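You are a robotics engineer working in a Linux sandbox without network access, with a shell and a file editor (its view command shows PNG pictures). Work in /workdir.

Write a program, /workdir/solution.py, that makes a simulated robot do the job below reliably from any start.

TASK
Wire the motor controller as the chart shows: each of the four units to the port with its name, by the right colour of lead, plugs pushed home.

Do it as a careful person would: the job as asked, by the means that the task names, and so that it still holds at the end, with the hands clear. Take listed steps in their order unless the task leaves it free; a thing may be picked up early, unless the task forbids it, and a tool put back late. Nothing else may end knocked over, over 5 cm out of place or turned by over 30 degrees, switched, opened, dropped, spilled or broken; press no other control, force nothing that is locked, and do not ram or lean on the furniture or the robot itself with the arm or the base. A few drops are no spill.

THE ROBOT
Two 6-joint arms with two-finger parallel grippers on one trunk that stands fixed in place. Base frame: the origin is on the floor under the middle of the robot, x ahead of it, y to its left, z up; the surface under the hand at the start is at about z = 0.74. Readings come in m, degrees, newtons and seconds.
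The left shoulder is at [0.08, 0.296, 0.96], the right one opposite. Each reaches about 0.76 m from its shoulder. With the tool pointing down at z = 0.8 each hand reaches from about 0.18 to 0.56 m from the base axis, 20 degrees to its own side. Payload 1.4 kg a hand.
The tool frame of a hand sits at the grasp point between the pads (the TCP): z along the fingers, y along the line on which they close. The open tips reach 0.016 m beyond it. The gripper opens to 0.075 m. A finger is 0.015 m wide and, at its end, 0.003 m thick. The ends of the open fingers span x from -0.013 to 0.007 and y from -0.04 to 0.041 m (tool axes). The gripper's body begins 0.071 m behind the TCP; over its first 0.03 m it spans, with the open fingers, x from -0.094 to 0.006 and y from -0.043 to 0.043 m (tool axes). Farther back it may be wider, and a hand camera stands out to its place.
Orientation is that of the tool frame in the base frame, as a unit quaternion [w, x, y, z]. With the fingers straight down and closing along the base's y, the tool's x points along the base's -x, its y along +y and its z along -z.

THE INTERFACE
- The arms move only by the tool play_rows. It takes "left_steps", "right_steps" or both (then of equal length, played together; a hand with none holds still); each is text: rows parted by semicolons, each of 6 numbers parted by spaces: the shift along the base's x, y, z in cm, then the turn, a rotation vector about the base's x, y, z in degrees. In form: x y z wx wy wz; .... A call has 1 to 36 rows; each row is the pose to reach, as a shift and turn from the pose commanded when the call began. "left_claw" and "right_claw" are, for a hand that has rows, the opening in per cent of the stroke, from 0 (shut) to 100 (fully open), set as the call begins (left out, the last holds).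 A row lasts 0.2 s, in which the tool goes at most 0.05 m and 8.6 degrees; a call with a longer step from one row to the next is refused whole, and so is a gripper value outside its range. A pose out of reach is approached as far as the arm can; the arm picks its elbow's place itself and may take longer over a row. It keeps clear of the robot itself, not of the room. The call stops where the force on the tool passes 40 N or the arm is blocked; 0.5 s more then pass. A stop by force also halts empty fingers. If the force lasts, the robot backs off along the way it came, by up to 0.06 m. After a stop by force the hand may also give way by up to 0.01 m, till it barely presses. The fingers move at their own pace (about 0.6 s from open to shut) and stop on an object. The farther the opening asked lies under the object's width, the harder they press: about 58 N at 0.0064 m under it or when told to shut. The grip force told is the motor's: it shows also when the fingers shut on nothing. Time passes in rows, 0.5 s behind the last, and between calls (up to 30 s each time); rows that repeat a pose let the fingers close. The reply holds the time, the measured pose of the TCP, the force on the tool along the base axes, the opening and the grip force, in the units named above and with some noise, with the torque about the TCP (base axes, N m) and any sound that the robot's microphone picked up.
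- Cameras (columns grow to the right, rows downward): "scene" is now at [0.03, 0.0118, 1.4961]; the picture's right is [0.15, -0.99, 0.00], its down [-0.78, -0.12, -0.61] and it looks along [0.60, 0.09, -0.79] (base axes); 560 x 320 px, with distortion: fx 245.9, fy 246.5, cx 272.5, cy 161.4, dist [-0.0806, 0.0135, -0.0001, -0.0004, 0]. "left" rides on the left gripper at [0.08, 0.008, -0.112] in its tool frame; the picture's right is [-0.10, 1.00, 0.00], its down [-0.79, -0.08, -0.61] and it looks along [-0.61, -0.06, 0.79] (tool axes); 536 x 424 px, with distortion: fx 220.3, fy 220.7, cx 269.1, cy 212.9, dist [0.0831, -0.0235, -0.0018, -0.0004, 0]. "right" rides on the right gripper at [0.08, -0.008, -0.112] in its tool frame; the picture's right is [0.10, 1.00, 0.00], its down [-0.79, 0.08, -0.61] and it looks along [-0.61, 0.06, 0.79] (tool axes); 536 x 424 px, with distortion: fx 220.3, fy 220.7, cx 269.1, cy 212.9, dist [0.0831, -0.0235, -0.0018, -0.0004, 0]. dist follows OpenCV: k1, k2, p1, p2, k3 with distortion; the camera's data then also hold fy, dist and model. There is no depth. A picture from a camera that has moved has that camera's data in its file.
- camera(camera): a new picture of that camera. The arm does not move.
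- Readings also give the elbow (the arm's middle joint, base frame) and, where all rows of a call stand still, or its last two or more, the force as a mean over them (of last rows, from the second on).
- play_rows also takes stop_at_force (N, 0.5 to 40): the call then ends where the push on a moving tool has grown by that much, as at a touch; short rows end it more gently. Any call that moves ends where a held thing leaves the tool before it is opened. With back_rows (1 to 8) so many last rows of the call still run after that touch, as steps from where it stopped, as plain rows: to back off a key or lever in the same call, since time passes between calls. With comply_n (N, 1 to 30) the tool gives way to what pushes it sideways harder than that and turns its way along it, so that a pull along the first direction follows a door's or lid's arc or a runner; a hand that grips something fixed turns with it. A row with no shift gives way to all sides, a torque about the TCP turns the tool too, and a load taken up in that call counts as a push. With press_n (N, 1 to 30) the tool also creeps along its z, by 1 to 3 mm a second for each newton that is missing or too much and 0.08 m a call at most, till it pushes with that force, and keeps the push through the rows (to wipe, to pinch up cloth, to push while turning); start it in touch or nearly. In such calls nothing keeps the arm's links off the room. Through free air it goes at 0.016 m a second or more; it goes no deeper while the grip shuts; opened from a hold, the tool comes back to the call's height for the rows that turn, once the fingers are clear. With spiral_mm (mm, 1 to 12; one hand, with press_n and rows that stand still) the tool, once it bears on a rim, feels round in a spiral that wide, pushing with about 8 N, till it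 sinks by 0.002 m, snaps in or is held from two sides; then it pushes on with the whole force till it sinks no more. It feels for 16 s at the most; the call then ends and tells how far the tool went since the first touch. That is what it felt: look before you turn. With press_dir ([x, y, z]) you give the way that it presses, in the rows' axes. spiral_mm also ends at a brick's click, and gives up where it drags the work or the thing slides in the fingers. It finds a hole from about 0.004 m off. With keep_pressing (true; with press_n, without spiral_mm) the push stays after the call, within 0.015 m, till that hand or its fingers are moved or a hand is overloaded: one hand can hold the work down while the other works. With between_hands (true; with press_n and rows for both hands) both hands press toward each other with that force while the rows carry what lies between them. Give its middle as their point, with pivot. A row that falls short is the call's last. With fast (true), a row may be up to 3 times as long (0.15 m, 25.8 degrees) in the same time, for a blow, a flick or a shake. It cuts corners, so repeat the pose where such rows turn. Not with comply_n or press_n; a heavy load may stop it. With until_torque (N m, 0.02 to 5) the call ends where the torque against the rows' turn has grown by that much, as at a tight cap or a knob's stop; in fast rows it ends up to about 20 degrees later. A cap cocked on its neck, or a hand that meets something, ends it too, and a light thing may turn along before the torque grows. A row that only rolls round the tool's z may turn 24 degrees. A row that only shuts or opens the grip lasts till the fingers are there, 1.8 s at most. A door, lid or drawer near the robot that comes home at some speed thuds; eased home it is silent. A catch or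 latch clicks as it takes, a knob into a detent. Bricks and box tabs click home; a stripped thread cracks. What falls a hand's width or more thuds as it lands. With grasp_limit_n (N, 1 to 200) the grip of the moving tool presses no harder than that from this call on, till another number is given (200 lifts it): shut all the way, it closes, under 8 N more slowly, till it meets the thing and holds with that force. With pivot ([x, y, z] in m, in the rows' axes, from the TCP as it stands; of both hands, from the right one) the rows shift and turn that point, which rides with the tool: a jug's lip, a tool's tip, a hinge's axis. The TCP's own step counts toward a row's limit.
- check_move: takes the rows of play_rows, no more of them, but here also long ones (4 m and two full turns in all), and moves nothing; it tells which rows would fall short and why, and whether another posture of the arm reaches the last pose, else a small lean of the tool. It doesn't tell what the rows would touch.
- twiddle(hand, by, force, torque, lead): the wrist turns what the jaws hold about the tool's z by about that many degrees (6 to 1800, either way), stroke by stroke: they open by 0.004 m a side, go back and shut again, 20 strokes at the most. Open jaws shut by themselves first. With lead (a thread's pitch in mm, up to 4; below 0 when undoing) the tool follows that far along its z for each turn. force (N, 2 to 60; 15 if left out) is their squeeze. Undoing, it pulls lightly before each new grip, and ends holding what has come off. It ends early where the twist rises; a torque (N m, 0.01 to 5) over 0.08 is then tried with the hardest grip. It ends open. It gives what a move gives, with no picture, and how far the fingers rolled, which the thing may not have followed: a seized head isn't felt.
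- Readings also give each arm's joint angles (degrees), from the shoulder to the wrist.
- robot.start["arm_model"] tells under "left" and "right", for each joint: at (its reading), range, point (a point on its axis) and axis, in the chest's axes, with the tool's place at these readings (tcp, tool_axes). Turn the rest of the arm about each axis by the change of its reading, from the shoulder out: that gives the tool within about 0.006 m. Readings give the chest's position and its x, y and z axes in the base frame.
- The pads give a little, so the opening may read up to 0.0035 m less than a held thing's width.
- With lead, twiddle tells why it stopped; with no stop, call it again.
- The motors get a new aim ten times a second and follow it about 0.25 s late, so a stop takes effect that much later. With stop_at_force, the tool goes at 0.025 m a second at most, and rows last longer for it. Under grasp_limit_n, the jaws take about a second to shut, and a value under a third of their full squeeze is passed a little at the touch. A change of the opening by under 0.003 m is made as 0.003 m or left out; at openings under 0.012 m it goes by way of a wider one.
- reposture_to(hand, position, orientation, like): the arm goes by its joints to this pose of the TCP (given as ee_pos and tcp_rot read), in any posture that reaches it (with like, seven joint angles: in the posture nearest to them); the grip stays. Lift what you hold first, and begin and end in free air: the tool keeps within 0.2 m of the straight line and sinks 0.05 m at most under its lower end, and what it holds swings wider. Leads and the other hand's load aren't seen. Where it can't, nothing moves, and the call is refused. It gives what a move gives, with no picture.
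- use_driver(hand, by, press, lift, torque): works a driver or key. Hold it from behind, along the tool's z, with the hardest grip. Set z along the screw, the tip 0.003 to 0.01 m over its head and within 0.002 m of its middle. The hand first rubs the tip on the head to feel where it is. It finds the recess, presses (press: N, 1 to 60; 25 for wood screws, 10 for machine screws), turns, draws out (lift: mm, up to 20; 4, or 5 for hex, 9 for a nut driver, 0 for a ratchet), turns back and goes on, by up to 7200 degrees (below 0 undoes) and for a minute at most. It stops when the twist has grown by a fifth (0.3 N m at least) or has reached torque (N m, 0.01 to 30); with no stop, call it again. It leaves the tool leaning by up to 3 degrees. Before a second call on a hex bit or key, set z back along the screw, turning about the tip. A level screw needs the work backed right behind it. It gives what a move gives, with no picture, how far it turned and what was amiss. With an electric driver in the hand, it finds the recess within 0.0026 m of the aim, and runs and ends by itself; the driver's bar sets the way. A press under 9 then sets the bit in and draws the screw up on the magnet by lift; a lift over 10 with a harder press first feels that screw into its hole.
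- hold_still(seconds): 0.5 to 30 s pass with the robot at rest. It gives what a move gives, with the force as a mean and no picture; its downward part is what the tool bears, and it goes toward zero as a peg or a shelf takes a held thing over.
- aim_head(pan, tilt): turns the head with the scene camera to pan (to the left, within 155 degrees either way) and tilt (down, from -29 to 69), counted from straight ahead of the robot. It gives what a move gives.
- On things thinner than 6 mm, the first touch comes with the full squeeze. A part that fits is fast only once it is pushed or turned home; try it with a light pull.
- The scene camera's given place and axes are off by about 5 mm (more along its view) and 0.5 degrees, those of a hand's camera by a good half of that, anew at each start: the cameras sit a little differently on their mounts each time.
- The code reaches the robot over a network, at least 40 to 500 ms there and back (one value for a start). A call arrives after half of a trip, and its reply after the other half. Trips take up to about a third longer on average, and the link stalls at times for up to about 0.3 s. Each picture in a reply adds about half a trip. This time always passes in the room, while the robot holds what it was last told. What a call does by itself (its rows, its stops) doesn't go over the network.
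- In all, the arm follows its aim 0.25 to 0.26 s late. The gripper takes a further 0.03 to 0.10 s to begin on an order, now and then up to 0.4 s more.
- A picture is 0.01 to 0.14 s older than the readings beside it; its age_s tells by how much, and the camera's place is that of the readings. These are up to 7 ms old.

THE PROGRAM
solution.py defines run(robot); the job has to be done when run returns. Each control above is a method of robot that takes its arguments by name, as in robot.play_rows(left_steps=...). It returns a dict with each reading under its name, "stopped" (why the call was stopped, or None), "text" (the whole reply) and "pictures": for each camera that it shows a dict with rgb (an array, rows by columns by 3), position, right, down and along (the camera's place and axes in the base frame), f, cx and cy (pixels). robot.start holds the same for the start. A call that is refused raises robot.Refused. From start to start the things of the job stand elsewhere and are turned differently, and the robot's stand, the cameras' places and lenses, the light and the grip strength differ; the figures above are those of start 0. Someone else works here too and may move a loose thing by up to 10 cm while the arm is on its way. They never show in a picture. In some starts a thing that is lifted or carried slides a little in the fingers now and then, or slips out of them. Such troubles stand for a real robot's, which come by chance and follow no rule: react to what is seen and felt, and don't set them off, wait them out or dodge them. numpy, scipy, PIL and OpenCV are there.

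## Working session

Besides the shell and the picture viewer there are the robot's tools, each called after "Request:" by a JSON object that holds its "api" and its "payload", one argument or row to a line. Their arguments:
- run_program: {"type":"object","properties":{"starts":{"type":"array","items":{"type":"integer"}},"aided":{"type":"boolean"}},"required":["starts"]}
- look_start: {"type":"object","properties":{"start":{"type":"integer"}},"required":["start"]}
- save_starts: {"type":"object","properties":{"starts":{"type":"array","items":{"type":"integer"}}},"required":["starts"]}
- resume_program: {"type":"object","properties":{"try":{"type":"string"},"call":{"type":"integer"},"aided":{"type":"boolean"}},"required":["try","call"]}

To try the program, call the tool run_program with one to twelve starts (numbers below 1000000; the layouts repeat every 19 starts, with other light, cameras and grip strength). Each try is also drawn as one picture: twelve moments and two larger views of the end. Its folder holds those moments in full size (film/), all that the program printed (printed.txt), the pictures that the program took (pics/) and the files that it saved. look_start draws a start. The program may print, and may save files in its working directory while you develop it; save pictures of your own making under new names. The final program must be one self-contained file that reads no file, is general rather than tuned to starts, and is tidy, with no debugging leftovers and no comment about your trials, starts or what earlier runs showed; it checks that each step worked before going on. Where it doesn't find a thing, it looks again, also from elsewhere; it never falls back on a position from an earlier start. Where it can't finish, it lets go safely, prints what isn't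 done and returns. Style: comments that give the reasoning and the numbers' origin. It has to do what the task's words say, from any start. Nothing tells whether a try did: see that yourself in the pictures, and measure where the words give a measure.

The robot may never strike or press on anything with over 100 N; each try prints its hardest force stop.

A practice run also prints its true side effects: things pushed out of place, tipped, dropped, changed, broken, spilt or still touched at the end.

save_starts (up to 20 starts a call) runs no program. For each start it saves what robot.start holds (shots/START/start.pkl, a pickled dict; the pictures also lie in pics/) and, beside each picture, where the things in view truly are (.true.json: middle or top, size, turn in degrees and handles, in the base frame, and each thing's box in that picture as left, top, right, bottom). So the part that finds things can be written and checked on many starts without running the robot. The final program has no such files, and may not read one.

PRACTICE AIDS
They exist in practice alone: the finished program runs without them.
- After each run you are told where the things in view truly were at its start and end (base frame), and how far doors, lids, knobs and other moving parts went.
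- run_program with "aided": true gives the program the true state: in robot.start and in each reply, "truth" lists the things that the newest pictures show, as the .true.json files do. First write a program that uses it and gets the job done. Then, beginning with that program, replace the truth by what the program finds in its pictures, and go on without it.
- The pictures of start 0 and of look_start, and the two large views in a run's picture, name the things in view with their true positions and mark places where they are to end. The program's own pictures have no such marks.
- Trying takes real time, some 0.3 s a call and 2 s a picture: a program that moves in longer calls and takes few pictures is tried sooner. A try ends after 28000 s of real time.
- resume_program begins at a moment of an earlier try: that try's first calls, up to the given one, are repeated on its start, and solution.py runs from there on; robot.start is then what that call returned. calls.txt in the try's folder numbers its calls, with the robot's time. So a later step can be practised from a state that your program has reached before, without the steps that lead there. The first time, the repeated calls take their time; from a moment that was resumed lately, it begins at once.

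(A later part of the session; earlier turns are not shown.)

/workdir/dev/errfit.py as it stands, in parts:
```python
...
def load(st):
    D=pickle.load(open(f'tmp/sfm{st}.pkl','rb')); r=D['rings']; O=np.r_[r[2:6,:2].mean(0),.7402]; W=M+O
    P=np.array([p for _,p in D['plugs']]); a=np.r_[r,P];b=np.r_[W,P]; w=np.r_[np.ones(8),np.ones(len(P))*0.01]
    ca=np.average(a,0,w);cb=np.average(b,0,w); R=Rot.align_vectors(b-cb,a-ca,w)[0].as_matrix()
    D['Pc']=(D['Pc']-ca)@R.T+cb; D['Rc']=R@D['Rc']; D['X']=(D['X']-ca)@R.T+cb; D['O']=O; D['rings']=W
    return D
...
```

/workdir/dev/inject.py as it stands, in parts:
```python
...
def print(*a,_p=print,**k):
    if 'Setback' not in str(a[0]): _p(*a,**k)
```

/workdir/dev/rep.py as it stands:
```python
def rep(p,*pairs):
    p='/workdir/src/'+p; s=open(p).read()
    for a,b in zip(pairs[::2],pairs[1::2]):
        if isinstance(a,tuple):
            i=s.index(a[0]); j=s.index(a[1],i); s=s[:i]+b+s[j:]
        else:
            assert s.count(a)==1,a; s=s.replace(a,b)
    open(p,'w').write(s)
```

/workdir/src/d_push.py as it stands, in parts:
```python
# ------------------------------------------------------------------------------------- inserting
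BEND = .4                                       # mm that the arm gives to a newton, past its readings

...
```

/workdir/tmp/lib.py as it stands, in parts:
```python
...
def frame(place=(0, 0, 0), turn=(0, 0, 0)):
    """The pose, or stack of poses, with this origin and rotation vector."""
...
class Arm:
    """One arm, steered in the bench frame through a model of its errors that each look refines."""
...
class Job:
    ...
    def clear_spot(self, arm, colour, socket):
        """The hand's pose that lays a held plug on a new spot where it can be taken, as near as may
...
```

```bash
cd /workdir && cat src/a_geom.py src/c_arm.py; cat dev/mkres.py; cat dev/build.py
```

```text
"""Wire four units to their ports on the motor controller, as the chart shows.

The head camera finds the row of boxes and reads the chart. As the hands lie some degrees from
where they are read, each arm then calibrates itself on the sockets' rings. Lead by lead, each plug
is taken from the table, stood upright, aimed with both hand cameras, felt into its socket and
pushed till it snaps. A plug that lies badly is first laid down elsewhere, or drawn into the open
by its cable. Every turn begins with a fresh look, so what has slipped or been moved is found again.

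Lengths are in m and angles in degrees; a pose is a 4 x 4 matrix. Unless said otherwise, places are
in the bench frame: on the table under the middle of the four ports, x away from the robot, z up.
"""
from collections import Counter, defaultdict, namedtuple
from contextlib import suppress
from functools import lru_cache
from itertools import chain, islice, permutations, product

import cv2
import numpy as np
from numpy.linalg import inv, norm
from scipy.optimize import least_squares
from scipy.sparse.csgraph import dijkstra
from scipy.spatial import cKDTree
from scipy.spatial.transform import Rotation

# ------------------------------------------------------------------------------------- the parts
# The boxes are screwed down as one rigid row. Its dimensions, and the plug's, were triangulated
# from hand camera pictures; where the row stands is found anew each time.
UNITS = ("LAMP", "KEYS", "WHEEL", "PEDAL")      # names from left to right, on bench and chart alike
PORTS = ("PEDAL", "LAMP", "WHEEL", "KEYS")
SOCKET_NAMES = [name + " unit" for name in UNITS] + [name + " port" for name in PORTS]
SOCKETS = np.array([(-.0058, .2990, .035), (-.0058, .1962, .030),
                    (-.0058, -.1890, .040), (-.0058, -.2884, .050),
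                    (0, .0776, .060), (0, .0259, .060), (0, -.0259, .060), (0, -.0776, .060)])
BOXES = np.array([[(-.045, .269, 0), (.065, .329, .035)],       # two opposite corners: LAMP
                  [(-.045, .157, 0), (.065, .235, .030)],       # KEYS
                  [(-.045, -.218, 0), (.065, -.160, .040)],     # WHEEL
                  [(-.045, -.320, 0), (.065, -.256, .050)],     # PEDAL
                  [(-.045, -.120, 0), (.065, .120, .060)]])     # controller
BOX_REDS = (1.1, .65, .25, .25, .3)             # their red channel, as a share of the table's
BLUE_BOX = UNITS.index("WHEEL")                 # nothing blue shows on it
FITTINGS = np.array([[(.015, .163, .030), (.060, .229, .036)],      # keys and display
                     [(.022, -.211, .040), (.066, -.167, .058)],    # wheel
                     [(.030, .285, .035), (.090, .385, .110)],      # lamp on its neck
                     [(.035, -.120, .060), (.065, .120, .068)]])    # cooling fins
TABS = np.array([[(-.067, y - .011, 0), (-.045, y + .011, .005)] for y in BOXES[:, :, 1].mean(1)])
SEATED = SOCKETS[:, None] + [(-.008, -.008, 0), (.008, .008, .05)]  # what a plugged-in plug fills
BACKDROP = np.array([(.15, -.6, 0), (.5, .6, .3)])                  # the chart stands in here
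TABLE = np.array([(-9, -9, -9), (9, 9, 0)])
TABLE_Z = .74                                   # in the base frame, as the task gives it
# A plug's body is a rounded square bar; its frame lies mid-body, with z toward the pin.
PLUG_RADIUS, PLUG_HALF, PIN_TIP = .007, .0133, .0233
CABLE_LENGTH = .49
SHUT_HAND = np.array([(0, -.2, 1), (-1.1, 1, 1), (1.1, 1, 1)])  # what it hides from its own camera
HUES = {"red": 0, "yellow": 24, "green": 67, "blue": 110}       # OpenCV's scale, 0 to 180

X, Y, Z = np.eye(3)


class Trouble(Exception):
    """A step did not work out."""


# -------------------------------------------------------------------------------------- geometry
def frame(place=(0, 0, 0), turn=(0, 0, 0)):
    """The pose, or stack of poses, with this origin and rotation vector."""
    turn = np.radians(turn)
    pose = np.zeros(turn.shape[:-1] + (4, 4))
    pose[..., :3, :3] = Rotation.from_rotvec(turn).as_matrix()
    pose[..., :3, 3] = place
    pose[..., 3, 3] = 1
    return pose


def apply(pose, points):
    return np.asarray(points) @ pose[:3, :3].T + pose[:3, 3]


def unit(vector):
    return vector / norm(vector, axis=-1, keepdims=True)


def heading(vector):
    return np.degrees(np.arctan2(vector[1], vector[0]))


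def angle(a, b):
    return np.degrees(np.arccos(np.clip(unit(a) @ unit(b), -1, 1)))


def gap(start, end):
    """The shift and the turn that lead from one pose to another, as six numbers."""
    turn = Rotation.from_matrix(end[:3, :3] @ start[:3, :3].T).as_rotvec()
    return np.r_[end[:3, 3] - start[:3, 3], np.degrees(turn)]


def moved(pose, step):
    """The pose after a shift (three numbers), or after a shift and a turn (six)."""
    step = np.r_[step, 0, 0, 0]
    result = frame(turn=step[3:6]) @ pose
    result[:3, 3] = pose[:3, 3] + step[:3]
    return result


def tool_pose(place, yaw, lean, roll=0):
    """Fingers down, then leaning toward the heading yaw and, by roll, to the left of it."""
    return frame(place, yaw * Z) @ frame(turn=roll * X) @ frame(turn=(180 - lean) * Y)


def lying_plug(place, yaw):
    """A level plug whose pin points toward the heading yaw."""
    return frame(place, yaw * Z) @ frame(turn=90 * Y)


def propped(plug, pitch):
    """The plug with its rear end raised by so many degrees, and its lower end on the table."""
    height = PLUG_RADIUS + PLUG_HALF * np.sin(np.radians(abs(pitch)))
    return lying_plug((*plug[:2, 3], height), heading(plug[:3, 2])) @ frame(turn=pitch * Y)


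def grid(*axes):
    return np.stack(np.meshgrid(*axes, indexing="ij"), -1)


def inside(box, points, grow=0):
    return np.all((points > box[0] - grow) & (points < box[1] + grow), -1)


def corners(box, grow=0):
    return grid(*np.transpose([box[0] - grow, box[1] + grow])).reshape(-1, 3)


# ------------------------------------------------------------------------------------ kinematics
# Link lengths and joint ranges as in robot.start["arm_model"], without its fixed third joint.
UPPER_ARM, FOREARM, WRIST, CRANK = .264, .2522, .074, 13.76
FLANGE_TO_TCP = np.array([.044, 0, .1666])
JOINT_LOW = np.array([-148, -88, 35, -88, 2, -118])     # 8 mm short of full stretch
JOINT_HIGH = np.array([173, 118, 175, 88, 178, 118])
TRUNK = np.array([(-.2, -.4, 0), (.155, .4, .91)])      # the robot keeps its hands out of this


def shoulder(side):
    return np.array([.06, .3 * side, .96])


def forward(side, joints):
    """TCP poses (base frame) for rows of joint angles, and the lever of the hand's weight about
    each joint."""
    links = (shoulder(side), .02 * X, UPPER_ARM * Z, FOREARM * Z, WRIST * Z, 0 * Z)
    axes = (-side * Z, Y, Y, Y, -side * X, -side * Z)
    pose, hinges = np.eye(4), []
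    for link, axis, turn in zip(links, axes, (joints - (0, 0, CRANK, -CRANK, 90, 0)).T):
        pose = pose @ frame(link, np.outer(turn, axis))
        hinges.append((pose[:, :3, 3], pose[:, :3, :3] @ axis))
    weight_at = pose[:, :3, 3] + .05 * pose[:, :3, 2]
    levers = [np.cross(weight_at - point, axis)[:, 2] for point, axis in hinges]
    return pose @ frame(FLANGE_TO_TCP), np.transpose(levers)


def inverse(side, pose):
    """Joint angles for a TCP pose (base frame); out of reach, the elbow comes out stretched."""
    flange = apply(pose, -FLANGE_TO_TCP) - shoulder(side)
    swing = np.arctan2(flange[1], flange[0])
    ahead = np.array([np.cos(swing), np.sin(swing), 0])
    tool_x, tool_y, tool_z = pose[:3, :3].T
    pitch = np.arctan2(tool_z @ ahead, tool_z[2]) % (2 * np.pi)
    aside = np.arcsin(np.clip(tool_z[1] * ahead[0] - tool_z[0] * ahead[1], -1, 1))
    out, up = flange @ ahead - .02 - WRIST * np.sin(pitch), flange[2] - WRIST * np.cos(pitch)
    cosine = (out ** 2 + up ** 2 - UPPER_ARM ** 2 - FOREARM ** 2) / (2 * UPPER_ARM * FOREARM)
    bend = np.arccos(np.clip(cosine, -1, 1))
    lift = np.arctan2(out, up) - np.arctan2(FOREARM * np.sin(bend),
                                            UPPER_ARM + FOREARM * np.cos(bend))
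    elbow = bend + np.radians(CRANK)
    unrolled_x = ahead * np.cos(pitch) - Z * np.sin(pitch)
    roll = np.arctan2(unrolled_x @ tool_y, unrolled_x @ tool_x)
    return np.degrees([-side * swing, lift, elbow, pitch - lift - elbow,
                       np.pi / 2 + side * aside, side * roll])


def slopes(function, at, step=1e-3):
    """A function's value and its Jacobian, by differences."""
    value = function(at)
    return value, np.stack([(function(at + d) - value) / step for d in np.eye(len(at)) * step], -1)


# ------------------------------------------------------------------------------------------ arms
# How an arm differs from its readings: the mean and spread of each error, as fitted to camera
# tours over the sockets. They only start the calibration, which finds each arm's own values.
ERROR_MEAN, ERROR_SPREAD = np.transpose([
    (0, 1), (0, .6), (0, .5), (0, 5), (.5, 1.5), (0, 3),        # the joints' zeros
    (1.2, 1), (.5, 1), (2.7, 1.5), (2, 1.5),                    # joints 2 to 5: sag per m of lever
    (.22, .1), (.22, .1),                                       # play of joints 4 and 5
    (0, 15), (0, 10), (-10, 6), (0, .4), (-1.5, .5), (0, .5),   # the arm's foot: mm and degrees
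    (0, 2), (0, 2), (0, 3), (0, .3), (0, .3), (0, .3)])         # the camera's mount, likewise
JITTER = np.array([.0005] * 3 + [.12] * 3)      # what that model leaves unexplained in one picture
STIFFNESS = np.array([400, 400, 300, 11, 11, 11])       # N m per radian, from deflection under load
STROKE = .075


class Link:
    """Passes calls on to the robot and keeps its latest readings and the sounds it heard."""

    def __init__(self, robot):
        self.robot, self.readings, self.sounds = robot, dict(robot.start), ""

    def call(self, control, **arguments):
        try:
            reply = getattr(self.robot, control)(**arguments)
        except self.robot.Refused as refusal:
            raise Trouble(f"{control} was refused: {refusal}") from refusal
        self.readings.update(reply)
        self.sounds += str(reply.get("heard") or "")
        if reply["stopped"]:
            raise Trouble(reply["stopped"])
        return reply

    def view(self, camera):
        return View(self.call("camera", camera=camera)["pictures"][camera])

    @property
    def latched(self):
        """How many plugs have snapped in and not popped out again."""
        return self.sounds.count("snap") - self.sounds.count("pop")


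class Arm:
    """One arm, steered in the bench frame through a model of its errors that each look refines."""

    def __init__(self, link, name):
        self.link, self.name, self.side = link, name, 1 if name == "left" else -1
        self.mount = inv(self.read_pose()) @ View(link.readings["pictures"][name]).pose
        self.base = np.eye(4)                   # the base in the bench frame, once that is found
        self.errors = np.zeros(len(ERROR_MEAN))         # in spreads from the mean
        self.doubt = np.eye(len(ERROR_MEAN))            # their covariance
        self.sightings = []
        self.jitter = np.zeros(6)               # in units of JITTER; it lasts till the arm moves
        self.opening = STROKE
        self.held = None                        # the pose of a plug in the fingers (tool frame)

    def read(self, key):
        return self.link.readings[self.name + "_" + key]

    def read_pose(self):
        turn = Rotation.from_quat(np.roll(self.read("tcp_rot"), -1)).as_rotvec()
        return frame(self.read("ee_pos"), np.degrees(turn))

    def parts(self, errors):
        values = ERROR_MEAN + ERROR_SPREAD * errors
        zeros, sag, play, foot, mount = np.split(values, (6, 10, 12, 18))
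        pivot = shoulder(self.side)
        return (zeros, np.r_[0, sag, 0], np.r_[0, 0, 0, play, 0],
                self.base @ frame(pivot + foot[:3] / 1000, foot[3:]) @ frame(-pivot),
                self.mount @ frame(mount[:3] / 1000, mount[3:]))

    def model(self, joints, errors):
        """The true poses of the hand and of its camera for rows of joint readings."""
        zeros, sag, play, foot, mount = self.parts(errors)
        levers = forward(self.side, joints + zeros)[1]
        joints = joints + zeros + sag * levers + play * np.tanh(levers / .012)
        hands = foot @ forward(self.side, joints)[0]
        return hands, hands @ mount

    @property
    def pose(self):
        return self.model(inverse(self.side, self.read_pose())[None], self.errors)[0][0]

    def joints_for(self, poses):
        """Joint readings for some poses; the small sag and play are left to settle()."""
        zeros, _, _, foot, _ = self.parts(self.errors)
        return np.array([inverse(self.side, pose) for pose in inv(foot) @ np.array(poses)]) - zeros

    def reaches(self, *poses, spare=3):
        """Whether some poses are in reach, both as they will be read and as they truly are."""
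        hands = inv(self.base) @ np.array(poses)
        joints = np.r_[self.joints_for(poses), [inverse(self.side, hand) for hand in hands]]
        points = np.array([apply(hand, hand_points(SLIM)) for hand in hands])
        return (np.all((joints > JOINT_LOW + spare) & (joints < JOINT_HIGH - spare))
                and not inside(TRUNK, points, .003 * spare).any())

    def bearing(self, place):
        return heading(place - apply(self.base, shoulder(self.side)))

    def look(self, slack=1):
        """A picture with its true pose; the rings in it also improve the calibration. slack is how
        many times the usual jitter to allow for."""
        view = self.link.view(self.name)
        joints = inverse(self.side, view.pose @ inv(self.mount))

        def camera(x):
            hands, cameras = self.model(joints[None], x[6:])
            return moved(hands[0], x[:6] * JITTER) @ inv(hands[0]) @ cameras[0]

        def ring_pixels(x):
            return view.project(SOCKETS, camera(x)).ravel()

        state = np.r_[self.jitter, self.errors]
        view.pose = camera(state)
        before = view.pose #DBG
        expected, jacobian = slopes(ring_pixels, state)
        by_jitter, by_errors = slack * jacobian[:, :6], jacobian[:, 6:]
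        noise = .25 ** 2 * np.eye(len(expected)) + by_jitter @ by_jitter.T
        candidates = [(k, pixel) for k, socket in enumerate(SOCKETS)
                      if angle(view.pose[:3, 3] - socket, Z) < 78       # flatter, a hole is a line
                      and norm(view.pose[:3, 3] - socket) < .44         # farther, it is a dot
                      for pixel in ring_candidates(view, socket, .04 if self.sightings else .1)]
        view.rings = match_rings(candidates, expected,
                                 2 * noise + by_errors @ self.doubt @ by_errors.T)
        if len(view.rings) < (3 if len(self.sightings) < 3 else 1):     # early ones may be chance
            view.rings = {}
        if view.rings:
            rows = [2 * socket + k for socket in view.rings for k in (0, 1)]
            pixels, whiten = np.zeros(len(expected)), np.zeros_like(noise)
            pixels[rows] = np.concatenate(list(view.rings.values()))
            whiten[np.ix_(rows, rows)] = inv(np.linalg.cholesky(noise[np.ix_(rows, rows)]))
            self.sightings.append((joints, pixels, whiten))
            self.calibrate(view)
            miss = whiten @ (pixels - ring_pixels(np.r_[np.zeros(6), self.errors]))
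            self.jitter = slack * (whiten @ by_jitter).T @ miss
            view.pose = camera(np.r_[self.jitter, self.errors])
        spy_view(self, view, before) #DBG
        return view

    def calibrate(self, view):
        """Fit the errors to all rings seen so far; the view only lends its lens."""
        joints, pixels, whiten = map(np.array, zip(*self.sightings))

        def misses(errors):
            cameras = self.model(joints, errors)[1]
            miss = view.project(SOCKETS, cameras).reshape(pixels.shape) - pixels
            return np.r_[np.einsum("nij,nj->ni", whiten, miss).ravel(), errors]

        fit = least_squares(misses, self.errors, loss="soft_l1", f_scale=3, max_nfev=12, ftol=1e-4)
        self.errors, self.doubt = fit.x, inv(fit.jac.T @ fit.jac)

    def play(self, joints, opening=None):
        """Run through rows of joint angles, the first of which stands for the present command."""
        self.opening, self.jitter = self.opening if opening is None else opening, np.zeros(6)
        poses = forward(self.side, np.asarray(joints))[0]
        for first in range(0, len(poses) - 1, 36):
            rows = [gap(poses[first], pose) * (100, 100, 100, 1, 1, 1)
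                    for pose in poses[first + 1:first + 37]]
            steps = "; ".join(" ".join(f"{value:.3f}" for value in row) for row in rows)
            self.link.call("play_rows", **{self.name + "_steps": steps,
                                           self.name + "_claw": 100 * self.opening / STROKE})

    def route(self, start, end, step=.035):
        """Poses one row apart: in a straight line, or by the joints where that leaves the reach."""
        whole = gap(start, end)
        count = int(max(norm(whole[:3]) / step, norm(whole[3:]) / 7)) + 1
        poses = [moved(start, share * whole) for share in np.linspace(0, 1, count + 1)]
        if self.reaches(*poses, spare=0):
            return poses
        zeros, _, _, foot, _ = self.parts(self.errors)
        first, last = self.joints_for([start, end]) + zeros
        # The inner joints move the tool most, so they count most toward a row's limit.
        count = int(np.abs(last - first) @ (3, 3, 2, 1.2, 1.2, 1.2) / 9) + 1
        return list(foot @ forward(self.side, np.linspace(first, last, count + 1))[0])

    def go(self, goal, step=.035, opening=None):
        if not self.reaches(goal, spare=0):
            raise Trouble(f"out of the {self.name} arm's reach")
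        self.play(self.joints_for(self.route(self.pose, goal, step) + [goal]), opening)

    def settle(self, goal, within, step=.01):
        """Go, and correct by the readings what the joints' friction leaves."""
        for _ in range(5):
            self.go(goal, step)
            if norm(gap(self.pose, goal)[:3]) < within:
                return

    def back_off(self, distance):
        """Draw back along the fingers, as far as the arm reaches."""
        for share in (1, .6, .3):
            if self.reaches(backed(self.pose, share * distance), spare=0):
                return self.go(backed(self.pose, share * distance), .012)

    def grip(self, opening):
        """Set the fingers, wait for them (0.6 s and up to 0.5 s of delay) and tell their width."""
        self.play(self.joints_for([self.pose] * 5), opening)
        return self.read("grip_width")

    def pressing(self, pose, force):
        """The joint command that holds this pose against an upward force.

        The wrist is forty times softer than the elbow, so a command straight down would only tip
        the hand. Here each joint is led by just as much as the force will push it back.
        """
        joints = self.joints_for([pose])[0]
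        rise = slopes(lambda q: forward(self.side, q[None])[0][0, 2, 3], joints)[1]
        return joints - np.degrees(np.degrees(rise) * force / STIFFNESS)


# mkres.py BODYFILE|turns run:call ... -> solution.py that goes on from the checkpoint at/before each call (picked by the robot's time)
import sys,pickle,base64,zlib,glob,os
body=sys.argv[1]; B={}
for a in sys.argv[2:]:
    r,c=a.split(':'); run=glob.glob('/workdir/runs/'+r)[0]; C=pickle.load(open(run+'/ck.pkl','rb')); L=pickle.load(open(run+'/log.pkl','rb'))
    c=max(k for k in C if k<=int(c) and (not body.isdigit() or not pickle.loads(C[k])[2]))
    pos=[x[2]['left_ee_pos']+x[2]['right_ee_pos']+[x[2]['time']/1e4] for x in L[:c+1] if 'left_ee_pos' in x[2]][-1]
    n=len(open(run+'/calls.txt').read().strip().splitlines())-(len(L)-1)
    B[tuple(pos)]=base64.b64encode(zlib.compress(C[c])); print('resume',run.split('/')[-1],c+n)
src='_B=%r\ndef _main(robot):\n    r=robot.hold_still(seconds=.5); robot.start={**robot.start,**r}; p=np.r_[r["left_ee_pos"],r["right_ee_pos"],r["time"]/1e4]\n    job,extra=restore(robot,_B[min(_B,key=lambda k:norm(k-p))])\n'%B
src+=('    job.turns.clear(); DBG["turns"]=%s; job.work()\n'%body) if body.isdigit() else ''.join('    '+l for l in open(body))
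open('/workdir/tmp/res.py','w').write(src); os.system('python /workdir/dev/build.py /workdir/tmp/res.py')
import sys,glob,re
# build.py [final|tailfile]  -> solution.py ; always also writes tmp/lib.py (importable, with DBG lines)
src=''.join(open(f).read() for f in sorted(glob.glob('/workdir/src/*.py')))
mode=sys.argv[1] if len(sys.argv)>1 else ''
dev=src+'\n'+open('/workdir/dev/devtail.py').read()
open('/workdir/tmp/lib.py','w').write(dev)
if mode=='final':
    out=''.join(l for l in src.splitlines(True) if '#DBG' not in l).rstrip()+'\n'
elif mode=='lib': sys.exit()
else:
    out=dev+(open(mode).read() if mode else '')
open('/workdir/solution.py','w').write(out); compile(out,'s','exec'); print(len(out.splitlines()),'lines')
```

```bash
cd /workdir && python dev/build.py lib; cat dev/devtail.py; cat src/b_vision.py
```

```text
import pickle as _pk, time as _time, traceback as _tb
DBG={}
np.set_printoptions(precision=4,suppress=True,linewidth=200)
_f=None; _LOG=[]; _VIEWS=[]
def say(*a):
    global _f
    if not _LOG: return
    if _f is None: _f=open('log.txt','w')
    print(len(_LOG)-1,*a,file=_f,flush=True)
def mm(v): return (np.asarray(v)*1000).round(1)
def pz(T): return '%s az %.0f el %.1f'%(mm(T[:3,3]),heading(T[:3,2]),90-angle(T[:3,2],Z))
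class Spy:
    def __init__(s,r): s._r=r; s.start=r.start; s.Refused=r.Refused; _LOG.append(('start',{},r.start))
    def __getattr__(s,n):
        def f(**k):
            r=getattr(s._r,n)(**k); q=dict(r); q.pop('text',None)
            q['pictures']={c:{a:b for a,b in p.items() if a!='rgb'} for c,p in r.get('pictures',{}).items()}
            _LOG.append((n,k,q))
            if r.get('stopped') or r.get('heard'): say('   !',n,r.get('stopped'),r.get('heard'))
            return r
        return f
_main=globals().get('run')
def run(robot):
    t=_time.time(); c=_time.process_time()
    try: _main(Spy(robot))
    except Exception: say(_tb.format_exc()); print(_tb.format_exc()[-400:])
    finally:
        say('real s',round(_time.time()-t),'cpu',round(_time.process_time()-c)); _pk.dump(_LOG,open('log.pkl','wb')); _pk.dump(_VIEWS,open('views.pkl','wb'))
def spy_view(arm,v,before):
    g=gap(before,v.pose); v.call=len(_LOG)-1
    _VIEWS.append((v.call,arm.name,v.pose,v.rings,arm.errors,arm.base,arm.mount))
    if DBG.get('v',1) and (norm(g[:3])>.0015 or not v.rings): say('   look',arm.name[0],sorted(v.rings),mm(g[:3]),g[3:].round(2))
_FITS=[]
def spy_fit(views,plug):
    _FITS.append([(v.call,v.pose,plug,f[3]) for v,f in zip(views,DBG['fit'][0])]); _pk.dump(_FITS,open('fits.pkl','wb'))
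def truth(colour,plug):
    T=[t for _,_,r in _LOG[-2:] for t in r.get('truth',[]) if t['name']==colour+' plug']
    if not T: return ''
    c=apply(plug,-.0017*Z); t=min(T,key=lambda t:norm(t['centre']-c))
    return 'TRUE %s tilt %s'%(mm(t['centre']-c).round(),t.get('tilt'))
_CK={}
def checkpoint(job,*extra):
    r,job.link.robot=job.link.robot,None; pics=job.link.readings.pop('pictures',None)
    st=lambda o:{k:v for k,v in o.__dict__.items() if k not in ('link','arms')}
    _CK[len(_LOG)-1]=_pk.dumps((st(job),[st(a) for a in job.arms],extra)); job.link.robot=r; _pk.dump(_CK,open('ck.pkl','wb'))
def restore(robot,blob):
    import base64,zlib
    j,arms,extra=_pk.loads(zlib.decompress(base64.b64decode(blob))); job=Job.__new__(Job); job.balked=set(); job.taken=None; job.laid=defaultdict(list); job.__dict__.update(j); job.link=Link(robot); job.link.sounds="snap"*len(job.seated); job.arms=[]
    for d in arms: a=Arm.__new__(Arm); a.jitter=np.zeros(6); a.__dict__.update(d); a.link=job.link; job.arms.append(a)
    return job,extra

def _ray(self, pixel):
    flat = cv2.undistortPoints(np.reshape(pixel, (1, 1, 2)), self.lens, self.distortion)
    return unit(self.pose[:3, :3] @ np.r_[flat.ravel(), 1])
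View.ray=_ray
# ---------------------------------------------------------------------------------------- vision
class View:
    """A white-balanced picture with its camera's lens and pose."""

    def __init__(self, picture):
        rgb = np.asarray(picture["rgb"], np.float32)
        high, low = rgb.max(2), rgb.min(2)
        pale = rgb[(low > .6 * high) & (high > 60) & (high < 250)]      # table, wall and paper
        cast = pale.sum(0) + 1
        self.rgb = np.minimum(rgb / cast, 255 / cast.max()) * cast.mean()   # glare stays white
        self.grey = self.rgb.mean(2)
        self.lens = np.array([[picture["f"], 0, picture["cx"]],
                              [0, picture["fy"], picture["cy"]], [0, 0, 1]], float)
        self.distortion = np.array(picture["dist"], float)
        axes = Rotation.from_matrix(np.transpose([picture[k] for k in ("right", "down", "along")]))
        self.pose = frame(picture["position"], np.degrees(axes.as_rotvec()))
        self.rings = {}                                                 # socket number: pixel

    def project(self, points, pose=None):
        pose = self.pose if pose is None else pose
        seen = (points - pose[..., None, :3, 3]) @ pose[..., :3, :3]
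        x, y = np.moveaxis(seen[..., :2] / np.maximum(seen[..., 2:], 1e-3), -1, 0)
        k1, k2, p1, p2, k3 = self.distortion
        r = np.minimum(x * x + y * y, 3.2)              # the polynomial folds back farther out
        gain = 1 + r * (k1 + r * (k2 + r * k3)) + 2 * np.clip(p1 * y + p2 * x, -.1, .1)
        bent = np.stack([x * gain + p2 * r, y * gain + p1 * r], -1)
        return bent * self.lens.diagonal()[:2] + self.lens[:2, 2]

    def shows(self, pixels, border=4):
        size = np.array(self.grey.shape[::-1])
        return np.all((pixels > border) & (pixels < size - 1 - border), -1)

    def sample(self, image, points):
        """What an image of this view holds at a 2-D array of points in space."""
        return read_pixels(image, self.project(points))

    def paint(self, image, points, value):
        """Fill the outline of a convex body."""
        outline = np.clip(self.project(points), -2000, 2000).astype(np.float32)
        cv2.fillConvexPoly(image, np.int32(cv2.convexHull(outline) * 16), value, shift=4)

    def purity(self, colour):
        """The colour's saturation, which hardly depends on light and shade."""
        return chroma(self.rgb, colour) / (self.rgb.max(2) + 15)    # 15 grey levels mute dark grain


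def chroma(rgb, colour):
    """How much of the colour each pixel holds; at an edge it goes with the share covered."""
    hue = cv2.cvtColor(rgb, cv2.COLOR_RGB2HSV)[..., 0] / 2
    off = np.abs((hue - HUES[colour] + 90) % 180 - 90)
    width = 11 if colour in ("red", "yellow") else 20       # these two are only 24 apart
    return np.ptp(rgb, axis=2) * np.clip((width - off) / 4, 0, 1)


def read_pixels(image, pixels):
    return cv2.remap(image, np.clip(pixels, -9, 9999).astype(np.float32), None, cv2.INTER_CUBIC)


def find_bench(view):
    """The bench frame in the base frame, and how well a drawing of the boxes matches there."""
    cell, level = .003, TABLE_Z + .04
    xs, ys = np.arange(-.12, .065, cell), np.arange(-.37, .37, cell)
    wide_xs, wide_ys = np.arange(.2, .85, cell), np.arange(-.7, .7, cell)
    bench, score = frame((.5, 0, TABLE_Z)), -1
    yaw = 0
    for turns in (np.arange(-24, 25, 4), np.arange(-3, 3.1, .5)):
        drawing = np.ones_like(view.grey)
        for box, red in zip(BOXES, BOX_REDS):
            view.paint(drawing, apply(bench, corners(box)), .6 * red)   # the sides lie in shade
            view.paint(drawing, apply(bench, corners(box)[1::2]), red)
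        pattern = view.sample(drawing, apply(bench, grid(xs, ys, level - TABLE_Z)[:, :, 0]))
        matches = []
        for turn in yaw + turns:
            plane = apply(frame(turn=turn * Z), grid(wide_xs, wide_ys, level)[:, :, 0])
            fit = cv2.matchTemplate(view.sample(view.rgb[..., 0], plane), pattern,
                                    cv2.TM_CCOEFF_NORMED)
            matches.append((fit.max(), turn, *np.unravel_index(fit.argmax(), fit.shape)))
        score, yaw, i, j = max(matches)
        bench = frame(turn=yaw * Z) @ frame((wide_xs[i] - xs[0], wide_ys[j] - ys[0], TABLE_Z))
    return bench, score


def read_chart(view):
    """For each colour the two sockets that its line on the chart joins, or None if unclear.

    The lines leave the four units, and enter the four ports, as upright stubs at even spacing.
    Each way to give the four names a colour is scored by how well both rows of stubs fit it.
    """
    cell = .004                                         # on an upright plane behind the boxes
    plane = grid(.22, np.arange(.4, -.4, -cell), np.arange(0, .25, cell))[0].swapaxes(0, 1)
    stubs = {}
    for colour in HUES:
        lines = view.sample(chroma(view.rgb, colour), plane)
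        thin = cv2.morphologyEx(lines, cv2.MORPH_TOPHAT, np.ones((1, 7)))
        upright = cv2.erode(cv2.dilate(thin, np.ones((1, 4))), np.ones((5, 1)))
        stubs[colour] = np.minimum(upright / max(.6 * upright.max(), 15), 1)

    def row_fit(colours, pitches):
        return max(sum(np.roll(stubs[colour], (round(k * pitch * slope), -round(k * pitch)), (0, 1))
                       for k, colour in enumerate(colours)).max()
                   for pitch in pitches / cell for slope in np.arange(-.32, .33, .08))

    # On that plane the units are about 98 mm apart and the ports 66 mm.
    spread = np.linspace(.85, 1.15, 7)
    scores = sorted((row_fit(order, .098 * spread)
                     + row_fit([order[UNITS.index(name)] for name in PORTS], .066 * spread), order)
                    for order in permutations(HUES))
    (second, _), (best, order) = scores[-2:]
    DBG['chart'] = (round(best, 1), round(second, 1), order); say('chart', DBG['chart']) #DBG
    if best < 5 or best < second + 1:                   # of 8 stubs
        return None
    return {colour: (k, len(UNITS) + PORTS.index(UNITS[k])) for k, colour in enumerate(order)}


def ring_candidates(view, socket, reach):
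    """Pixels near a socket's expected place that look like a dark hole in a bright ring."""
    cell = .0005
    offsets = np.arange(-reach, reach, cell)
    patch = view.sample(view.grey, socket + grid(offsets, offsets, 0)[:, :, 0])
    radius = np.hypot(*np.mgrid[-13:14, -13:14]) * cell
    disc = np.float32(radius < .0062)                   # well inside the 18 mm ring
    pattern = np.clip((radius - .002) / .0017, 0, 1)    # the hole and its chamfer
    pattern = (pattern - np.average(pattern, weights=disc)) * disc
    total, squares, match = (cv2.filter2D(image, -1, kernel) for image, kernel in
                             ((patch, disc), (patch ** 2, disc), (patch, pattern / norm(pattern))))
    score = match / np.sqrt(np.maximum(squares - total ** 2 / disc.sum(), 0) + disc.sum() * 5 ** 2)
    peaks = (score == cv2.dilate(score, np.ones((9, 9)))) & (score > .72)
    found = []
    for i, j in np.argwhere(peaks[14:-14, 14:-14]) + 14:
        fine = [(a - c) / (a - 2 * b + c - 1e-9) / 2
                for a, b, c in (score[i - 1:i + 2, j], score[i, j - 1:j + 2])]
        pixel = view.project(socket + np.r_[offsets[[i, j]] + cell * np.array(fine), 0])[0]
        if view.shows(pixel, 10):
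            found.append(pixel)
    return found


def match_rings(candidates, expected, covariance):
    """The largest set of (socket, pixel) pairs that one error of the camera's pose explains.

    The ports look alike and an uncalibrated arm can be off by their pitch, so each pair is tried
    as a seed and grown by the pair that agrees best with those taken before.
    """
    def surprise(pairs):
        rows = [2 * socket + k for socket in pairs for k in (0, 1)]
        miss = np.concatenate(list(pairs.values())) - expected[rows]
        return miss @ np.linalg.solve(covariance[np.ix_(rows, rows)], miss)

    def merit(pairs):
        return 16 * len(pairs) - surprise(pairs) if pairs else 0        # 16: four sigma a ring

    best = {}
    for seed in candidates:
        pairs, grown = None, dict([seed])
        while grown is not pairs:
            pairs = grown
            grown = max([pairs] + [{**pairs, socket: pixel} for socket, pixel in candidates
                                   if socket not in pairs], key=merit)
        best = max(best, pairs, key=merit)
    return best


def outline_points(view, plug):
    """Points of the body (plug's frame) that lie on its outline, and the outline's normals."""
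    turns = np.linspace(0, 2 * np.pi, 40, endpoint=False)
    rim = np.c_[np.cos(turns), np.sin(turns), 0 * turns]
    rim *= PLUG_RADIUS / norm(rim, 3.6, axis=1, keepdims=True)      # corners rounded by 4 mm
    along_rim = np.roll(rim, -1, 0) - np.roll(rim, 1, 0)
    eye = apply(inv(plug), view.pose[:3, 3])
    aside = np.cross(unit((rim - eye) * (1, 1, 0)), eye)[:, 2]
    spots = [(rim[k] + z * Z, .001 * Z)
             for k in (aside.argmin(), aside.argmax()) for z in np.linspace(-.0115, .0115, 12)]
    aside = np.abs(aside) / np.abs(aside).max()
    for end in (-1, 1):
        in_view = end * eye[2] > PLUG_HALF              # then the far rim makes the outline
        cone = in_view and end < 0                      # which the cone hides in the middle
        least, most = (.6, .92) if cone else (0, .75)
        part = ((rim @ eye < 0) == in_view) & (aside >= least) & (aside < most)
        spots += zip(rim[part] + end * PLUG_HALF * Z, along_rim[part])
    points, tangents = map(np.array, zip(*spots))
    pixels = view.project(apply(plug, points))
    normals = unit(view.project(apply(plug, points + tangents)) - pixels)[:, ::-1] * (1, -1)
    outward = np.sum(normals * (pixels - view.project(plug[:3, 3])), 1, keepdims=True)
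    return points, normals * np.sign(outward)


def fit_plug(views, colour, guess, doubt, hidden=None):
    """Fit the body's outline to the colour's edges in some views.

    doubt is the guess's uncertainty in its own axes: three shifts (mm) and two turns. hidden tells
    which points a view cannot see. Returns the pose and, for each view, the share of the outline
    that was found.
    """
    def posed(x):
        return guess @ frame(x[:3] / 1000, (x[3], x[4], 0))

    def misses(x):
        return [np.sum((view.project(apply(posed(x), points)) - edges) * normals, 1)
                for view, points, normals, edges, _ in found]

    def residuals(x, soft):
        """Neighbouring edge points share their errors, so each counts as good to 0.6 pixels only,
        and strays count ever less (Cauchy's loss)."""
        miss = np.concatenate(misses(x)) / .6
        return np.r_[np.sign(miss) * soft * np.sqrt(np.log1p((miss / soft) ** 2)), x / doubt]

    # Shade moves the chroma's edge inward and blur the purity's outward: take their mean.
    images = [cv2.GaussianBlur(np.sqrt(chroma(view.rgb, colour) * view.purity(colour)), (0, 0), .7)
              for view in views]
    x = np.zeros(5)
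    for reach in (8, 6, 4, 3, 2):                       # pixels to either side of the outline
        steps = np.arange(-reach, reach + .01, .1)
        found = []
        for view, image in zip(views, images):
            points, normals = outline_points(view, posed(x))
            places = apply(posed(x), points)
            across = view.project(places)[:, None] + normals[:, None] * steps[:, None]
            inner, outer = (read_pixels(image, across + way * normals[:, None]) for way in (-1, 1))
            drop = inner - outer
            edges = across[np.arange(len(drop)), drop.argmax(1)]
            shown = view.shows(edges) & (~hidden(view, places) if hidden else True)
            keep = shown & (drop.max(1) > max(.5, .3 * np.median(drop.max(1))))
            found.append((view, points[keep], normals[keep], edges[keep], max(shown.sum(), 10)))
        x = least_squares(residuals, x, args=(reach / 2,), max_nfev=15).x
    DBG['fit'] = found, misses(x) #DBG
    return posed(x), [np.sum(np.abs(m) < 1) / f[-1] for m, f in zip(misses(x), found)]


def best_fit(view, colour, guesses, doubt):
    """The best fit from several guesses, for one reaches only 5 mm or so; the first is favoured."""
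    fits = [fit_plug([view], colour, guess, doubt) for guess in guesses]
    return max(fits, key=lambda fit: fit[1][0] + .03 * (fit is fits[0]))


def fit_pitch(views, colour, plug):
    """How steeply a plug on the table points down. Each of two views tells a plane that holds its
    axis; the body's roll is unknown, so it is drawn face on, and as near as its width asks."""
    normals = []
    for view in views:
        face_on = frame(turn=heading(-apply(inv(plug), view.pose[:3, 3])) * Z)
        guesses = [propped(plug, pitch) @ face_on for pitch in (0, 25)]
        seen, (share,) = best_fit(view, colour, guesses, (20, 4, 4, 15, .1))
        DBG.setdefault('sh', []).append(round(float(share), 2)) #DBG
        if share < .6:
            return 0
        normals.append(np.cross(seen[:3, 2], gap(view.pose, seen)[:3]))
    axis = np.cross(*normals)
    return angle(axis * (axis @ plug[:3, 2]), Z) - 90


def open_table(view, image, seated, level=0):
    """The image without what the boxes and seated plugs hide of a surface at that height."""
    image = image.copy()
    for box in (*BOXES, *FITTINGS[:2], *SEATED[list(seated)]):
        if box[1, 2] > level:
            view.paint(image, np.maximum(corners(box, .003), (-9, -9, level)), 0)
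    return image


def find_plugs(view, colour, seated):
    """Poses of the plugs of this colour on the table before the boxes, the clearest first."""
    plane = grid(np.arange(-.32, 0, .001), np.arange(-.62, .62, .001), PLUG_RADIUS)[:, :, 0]
    top = view.sample(open_table(view, view.purity(colour), seated, PLUG_RADIUS), plane)
    disc = cv2.getStructuringElement(cv2.MORPH_ELLIPSE, (9, 9))     # fits a plug but no cable
    thick = cv2.morphologyEx(cv2.blur(top, (3, 3)), cv2.MORPH_OPEN, disc, borderValue=0)
    count, labels = cv2.connectedComponents(np.uint8(thick > .3))
    found = []
    for label in range(1, count):
        blob = (labels == label) & (thick > .6 * thick[labels == label].max())
        if 150 < blob.sum() < 1100:                                 # a plug covers 430 square mm
            middle = plane[blob].mean(0)
            axis = np.linalg.svd(plane[blob] - middle, full_matrices=False)[2][0]
            # The cable leaves by a black cone, the darker of the two ends.
            beyond = np.outer((.018, .020, .022, .024), axis)
            ahead, behind = view.sample(view.grey, middle + np.stack([beyond, -beyond])).mean(1)
            found.append((thick[blob].mean() * min(blob.sum(), 400),
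                          lying_plug(middle, heading(axis if ahead > behind else -axis))))
    return [plug for _, plug in sorted(found, key=lambda item: -item[0])]


def find_cable(view, colour, seated):
    """Points, 2 mm apart, where a lead of this colour lies on the table.

    From the head a cable is about a pixel wide and only tints the table, so it is told from the
    table's colour around it. The nearer the camera, the purer its own colour has to be as well.
    """
    plane = grid(np.arange(-.29, .11, .002), np.arange(-.59, .59, .002), .003)[:, :, 0]
    top = cv2.blur(view.sample(view.rgb, plane), (3, 3)).clip(0, 255)
    table = np.float32(cv2.medianBlur(np.uint8(top), 21))
    tint = chroma((top + 30) / (table + 30), colour)
    purity = cv2.blur(view.sample(open_table(view, view.purity(colour), seated), plane), (3, 3))
    return plane[(tint > np.maximum(.6 * cv2.dilate(tint, np.ones((7, 7))), .06))
                 & (purity > .2 - .4 * np.minimum(norm(plane - view.pose[:3, 3], axis=2), .45))]


def carve_leads(views, seated):
    """For each colour the points in space, 3 mm apart, that have it in some views from the hands:
    in two thirds of those that can see them, and in one more."""
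    colours = [np.dstack([np.clip((view.purity(colour) - .1) / .2, 0, 1) for colour in HUES])
               for view in views]
    free = np.ones_like(views[0].grey)
    views[0].paint(free, apply(views[0].pose, SHUT_HAND), 0)
    leads = {colour: [] for colour in HUES}
    for level in np.arange(.003, .18, .003):
        layer = grid(np.arange(-.29, .13, .003), np.arange(-.5, .5, .003), level)[:, :, 0]
        votes = 0
        for view, image in zip(views, colours):
            pixels = view.project(layer)
            sees = read_pixels(open_table(view, free, seated, level), pixels)
            sees *= norm(layer - view.pose[:3, 3], axis=2) < .42    # a cable is two pixels wide
            votes = votes + sees[..., None] * (read_pixels(image, pixels) - 2 / 3)
        # Blue things throw their colour on the space above them.
        for box in (BOXES[BLUE_BOX], *FITTINGS[:2]):
            votes[inside(box, layer, (.007, .007, .04)), list(HUES).index("blue")] = 0
        for k, colour in enumerate(HUES):
            leads[colour].append(layer[votes[..., k] > 1])
    return {colour: np.vstack(layers) for colour, layers in leads.items()}


def follow_lead(points, root):
    """Beads on the middle line of a lead, and how far along it each lies from a root."""
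    tree = cKDTree(points)
    beads = .007 * np.unique(np.round(points / .007), axis=0)
    for _ in range(3):
        beads = np.array([points[near].mean(0) for near in tree.query_ball_point(beads, .011)])
    beads = np.r_[[root], beads]
    hops = norm(beads[:, None] - beads, axis=2)
    # Hidden stretches are jumped for a toll in whole metres, so the remainder is still the length.
    toll, along = np.divmod(dijkstra(hops + (hops // .025) ** 2, indices=0), 1)
    return beads[toll < 20], along[toll < 20]


def plug_evidence(view, colour, socket):
    """How much of a plug of this colour shows on a socket, from 0 to about 0.8."""
    across = unit(np.cross(SOCKETS[socket] - view.pose[:3, 3], Z))
    steps = grid(np.arange(-.014, .0141, .002), np.arange(-.004, .032, .002))
    patch = view.sample(view.purity(colour), SOCKETS[socket] + steps @ [across, Z])
    return cv2.blur(patch, (11, 6), borderType=cv2.BORDER_CONSTANT).max()   # the body's size
```

```bash
cd /workdir && cat > /tmp/t_spot.py <<'E'
import sys,pickle,time; sys.path.insert(0,'/workdir/tmp')
from lib import *
import lib
C=pickle.load(open('/workdir/runs/066_start124/ck.pkl','rb'))
print(sorted(C))
j,arms,extra=pickle.loads(C[min(C)])
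job=Job.__new__(Job); job.laid=defaultdict(list); job.__dict__.update(j); job.arms=[]
for d in arms: a=Arm.__new__(Arm); a.__dict__.update(d); job.arms.append(a)
print(extra, job.seated, job.wiring, job.arms[0].held.round(3))
lib.say=print
arm=job.arms[0]; H=arm.held
for t in (0,180):
    arm.held=H@frame(turn=t*Z); t0=time.time()
    try: print(t, job.clear_spot(arm,'blue',1).round(3))
    except Trouble as e: print(t,e)
    print(time.time()-t0)
E
python /tmp/t_spot.py
```

```text
[7, 11, 31, 52, 58, 77, 134]
('blue', 1, 'left', np.float64(-19.16142803919165)) {0, 2, 5, 6} {'yellow': (0, 5), 'blue': (1, 7), 'green': (2, 6), 'red': (3, 4)} [[ 0.53   0.     0.848  0.001]
 [ 0.     1.     0.     0.   ]
 [-0.848  0.     0.53   0.01 ]
 [ 0.     0.     0.     1.   ]]
0 no clear spot for the blue plug
0.788466215133667
  lay [-115.  375.    8.] az 75 el 0.0 0.015
180 [[ 0.219  0.966  0.137 -0.117]
 [ 0.819 -0.259  0.512  0.369]
 [ 0.53  -0.    -0.848  0.016]
 [ 0.     0.     0.     1.   ]]
0.0995185375213623
```

```bash
cd /workdir && rm -rf tmp/src_v3 && cp -r src tmp/src_v3 && python dev/build.py final && python dev/lint.py; awk 'length>100{print FILENAME":"FNR}' solution.py; df -h /workdir | tail -1
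```

```text
1523 lines
undefined []
unused ['_', '__init__', 'run']
attrs unused []
long []
dbg []
solution.py:922
/dev/vda        252G  6.8G   75G   9% /
```

```bash
cd /workdir && sed -n 922p solution.py; cat dev/lint.py; cd dev; cat > /tmp/ed.py <<'E'
from rep import rep
rep('d_push.py', "# mm that the arm gives to a newton, past its readings", "# mm a newton that the arm gives past its readings")
E
python - < /tmp/ed.py; cd ..; python dev/build.py final && awk 'length>100{print FILENAME":"FNR}' solution.py; cp solution.py tmp/final_v3.py; rm -rf tmp/src_v3 && cp -r src tmp/src_v3
```

```text
BEND = .4                                       # mm that the arm gives to a newton, past its readings
import ast,builtins,sys,re
src=open('/workdir/solution.py').read(); tree=ast.parse(src)
defined=set(dir(builtins)); loads={}
for n in ast.walk(tree):
    if isinstance(n,(ast.FunctionDef,ast.ClassDef)): defined.add(n.name)
    elif isinstance(n,ast.alias): defined.add((n.asname or n.name).split('.')[0])
    elif isinstance(n,ast.arg): defined.add(n.arg)
    elif isinstance(n,ast.ExceptHandler) and n.name: defined.add(n.name)
    elif isinstance(n,ast.Name):
        if isinstance(n.ctx,ast.Store): defined.add(n.id)
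        else: loads[n.id]=loads.get(n.id,0)+1
    elif isinstance(n,ast.Attribute) and isinstance(n.ctx,ast.Load): loads[n.attr]=loads.get(n.attr,0)+1
print('undefined',sorted({n.id for n in ast.walk(tree) if isinstance(n,ast.Name)}-defined))
print('unused',sorted(d for d in defined-set(dir(builtins)) if d not in loads))
print('attrs unused',sorted({n.attr for n in ast.walk(tree) if isinstance(n,ast.Attribute) and isinstance(n.ctx,ast.Store)}-set(loads)))
for f in ast.walk(tree):
    if isinstance(f,ast.FunctionDef):
        L={n.id for n in ast.walk(f) if isinstance(n,ast.Name) and isinstance(n.ctx,ast.Load)}
        S={n.id for n in ast.walk(f) if isinstance(n,ast.Name) and isinstance(n.ctx,ast.Store)}|{a.arg for a in f.args.args}
        if S-L-{'_','self'}: print(f.name,'unused locals',S-L-{'_','self'})
print('long',[i+1 for i,l in enumerate(src.splitlines()) if len(l)>102])
print('dbg',re.findall(r'\b(?:say|DBG|checkpoint|spy_\w+|truth)\b',src))
1523 lines
```

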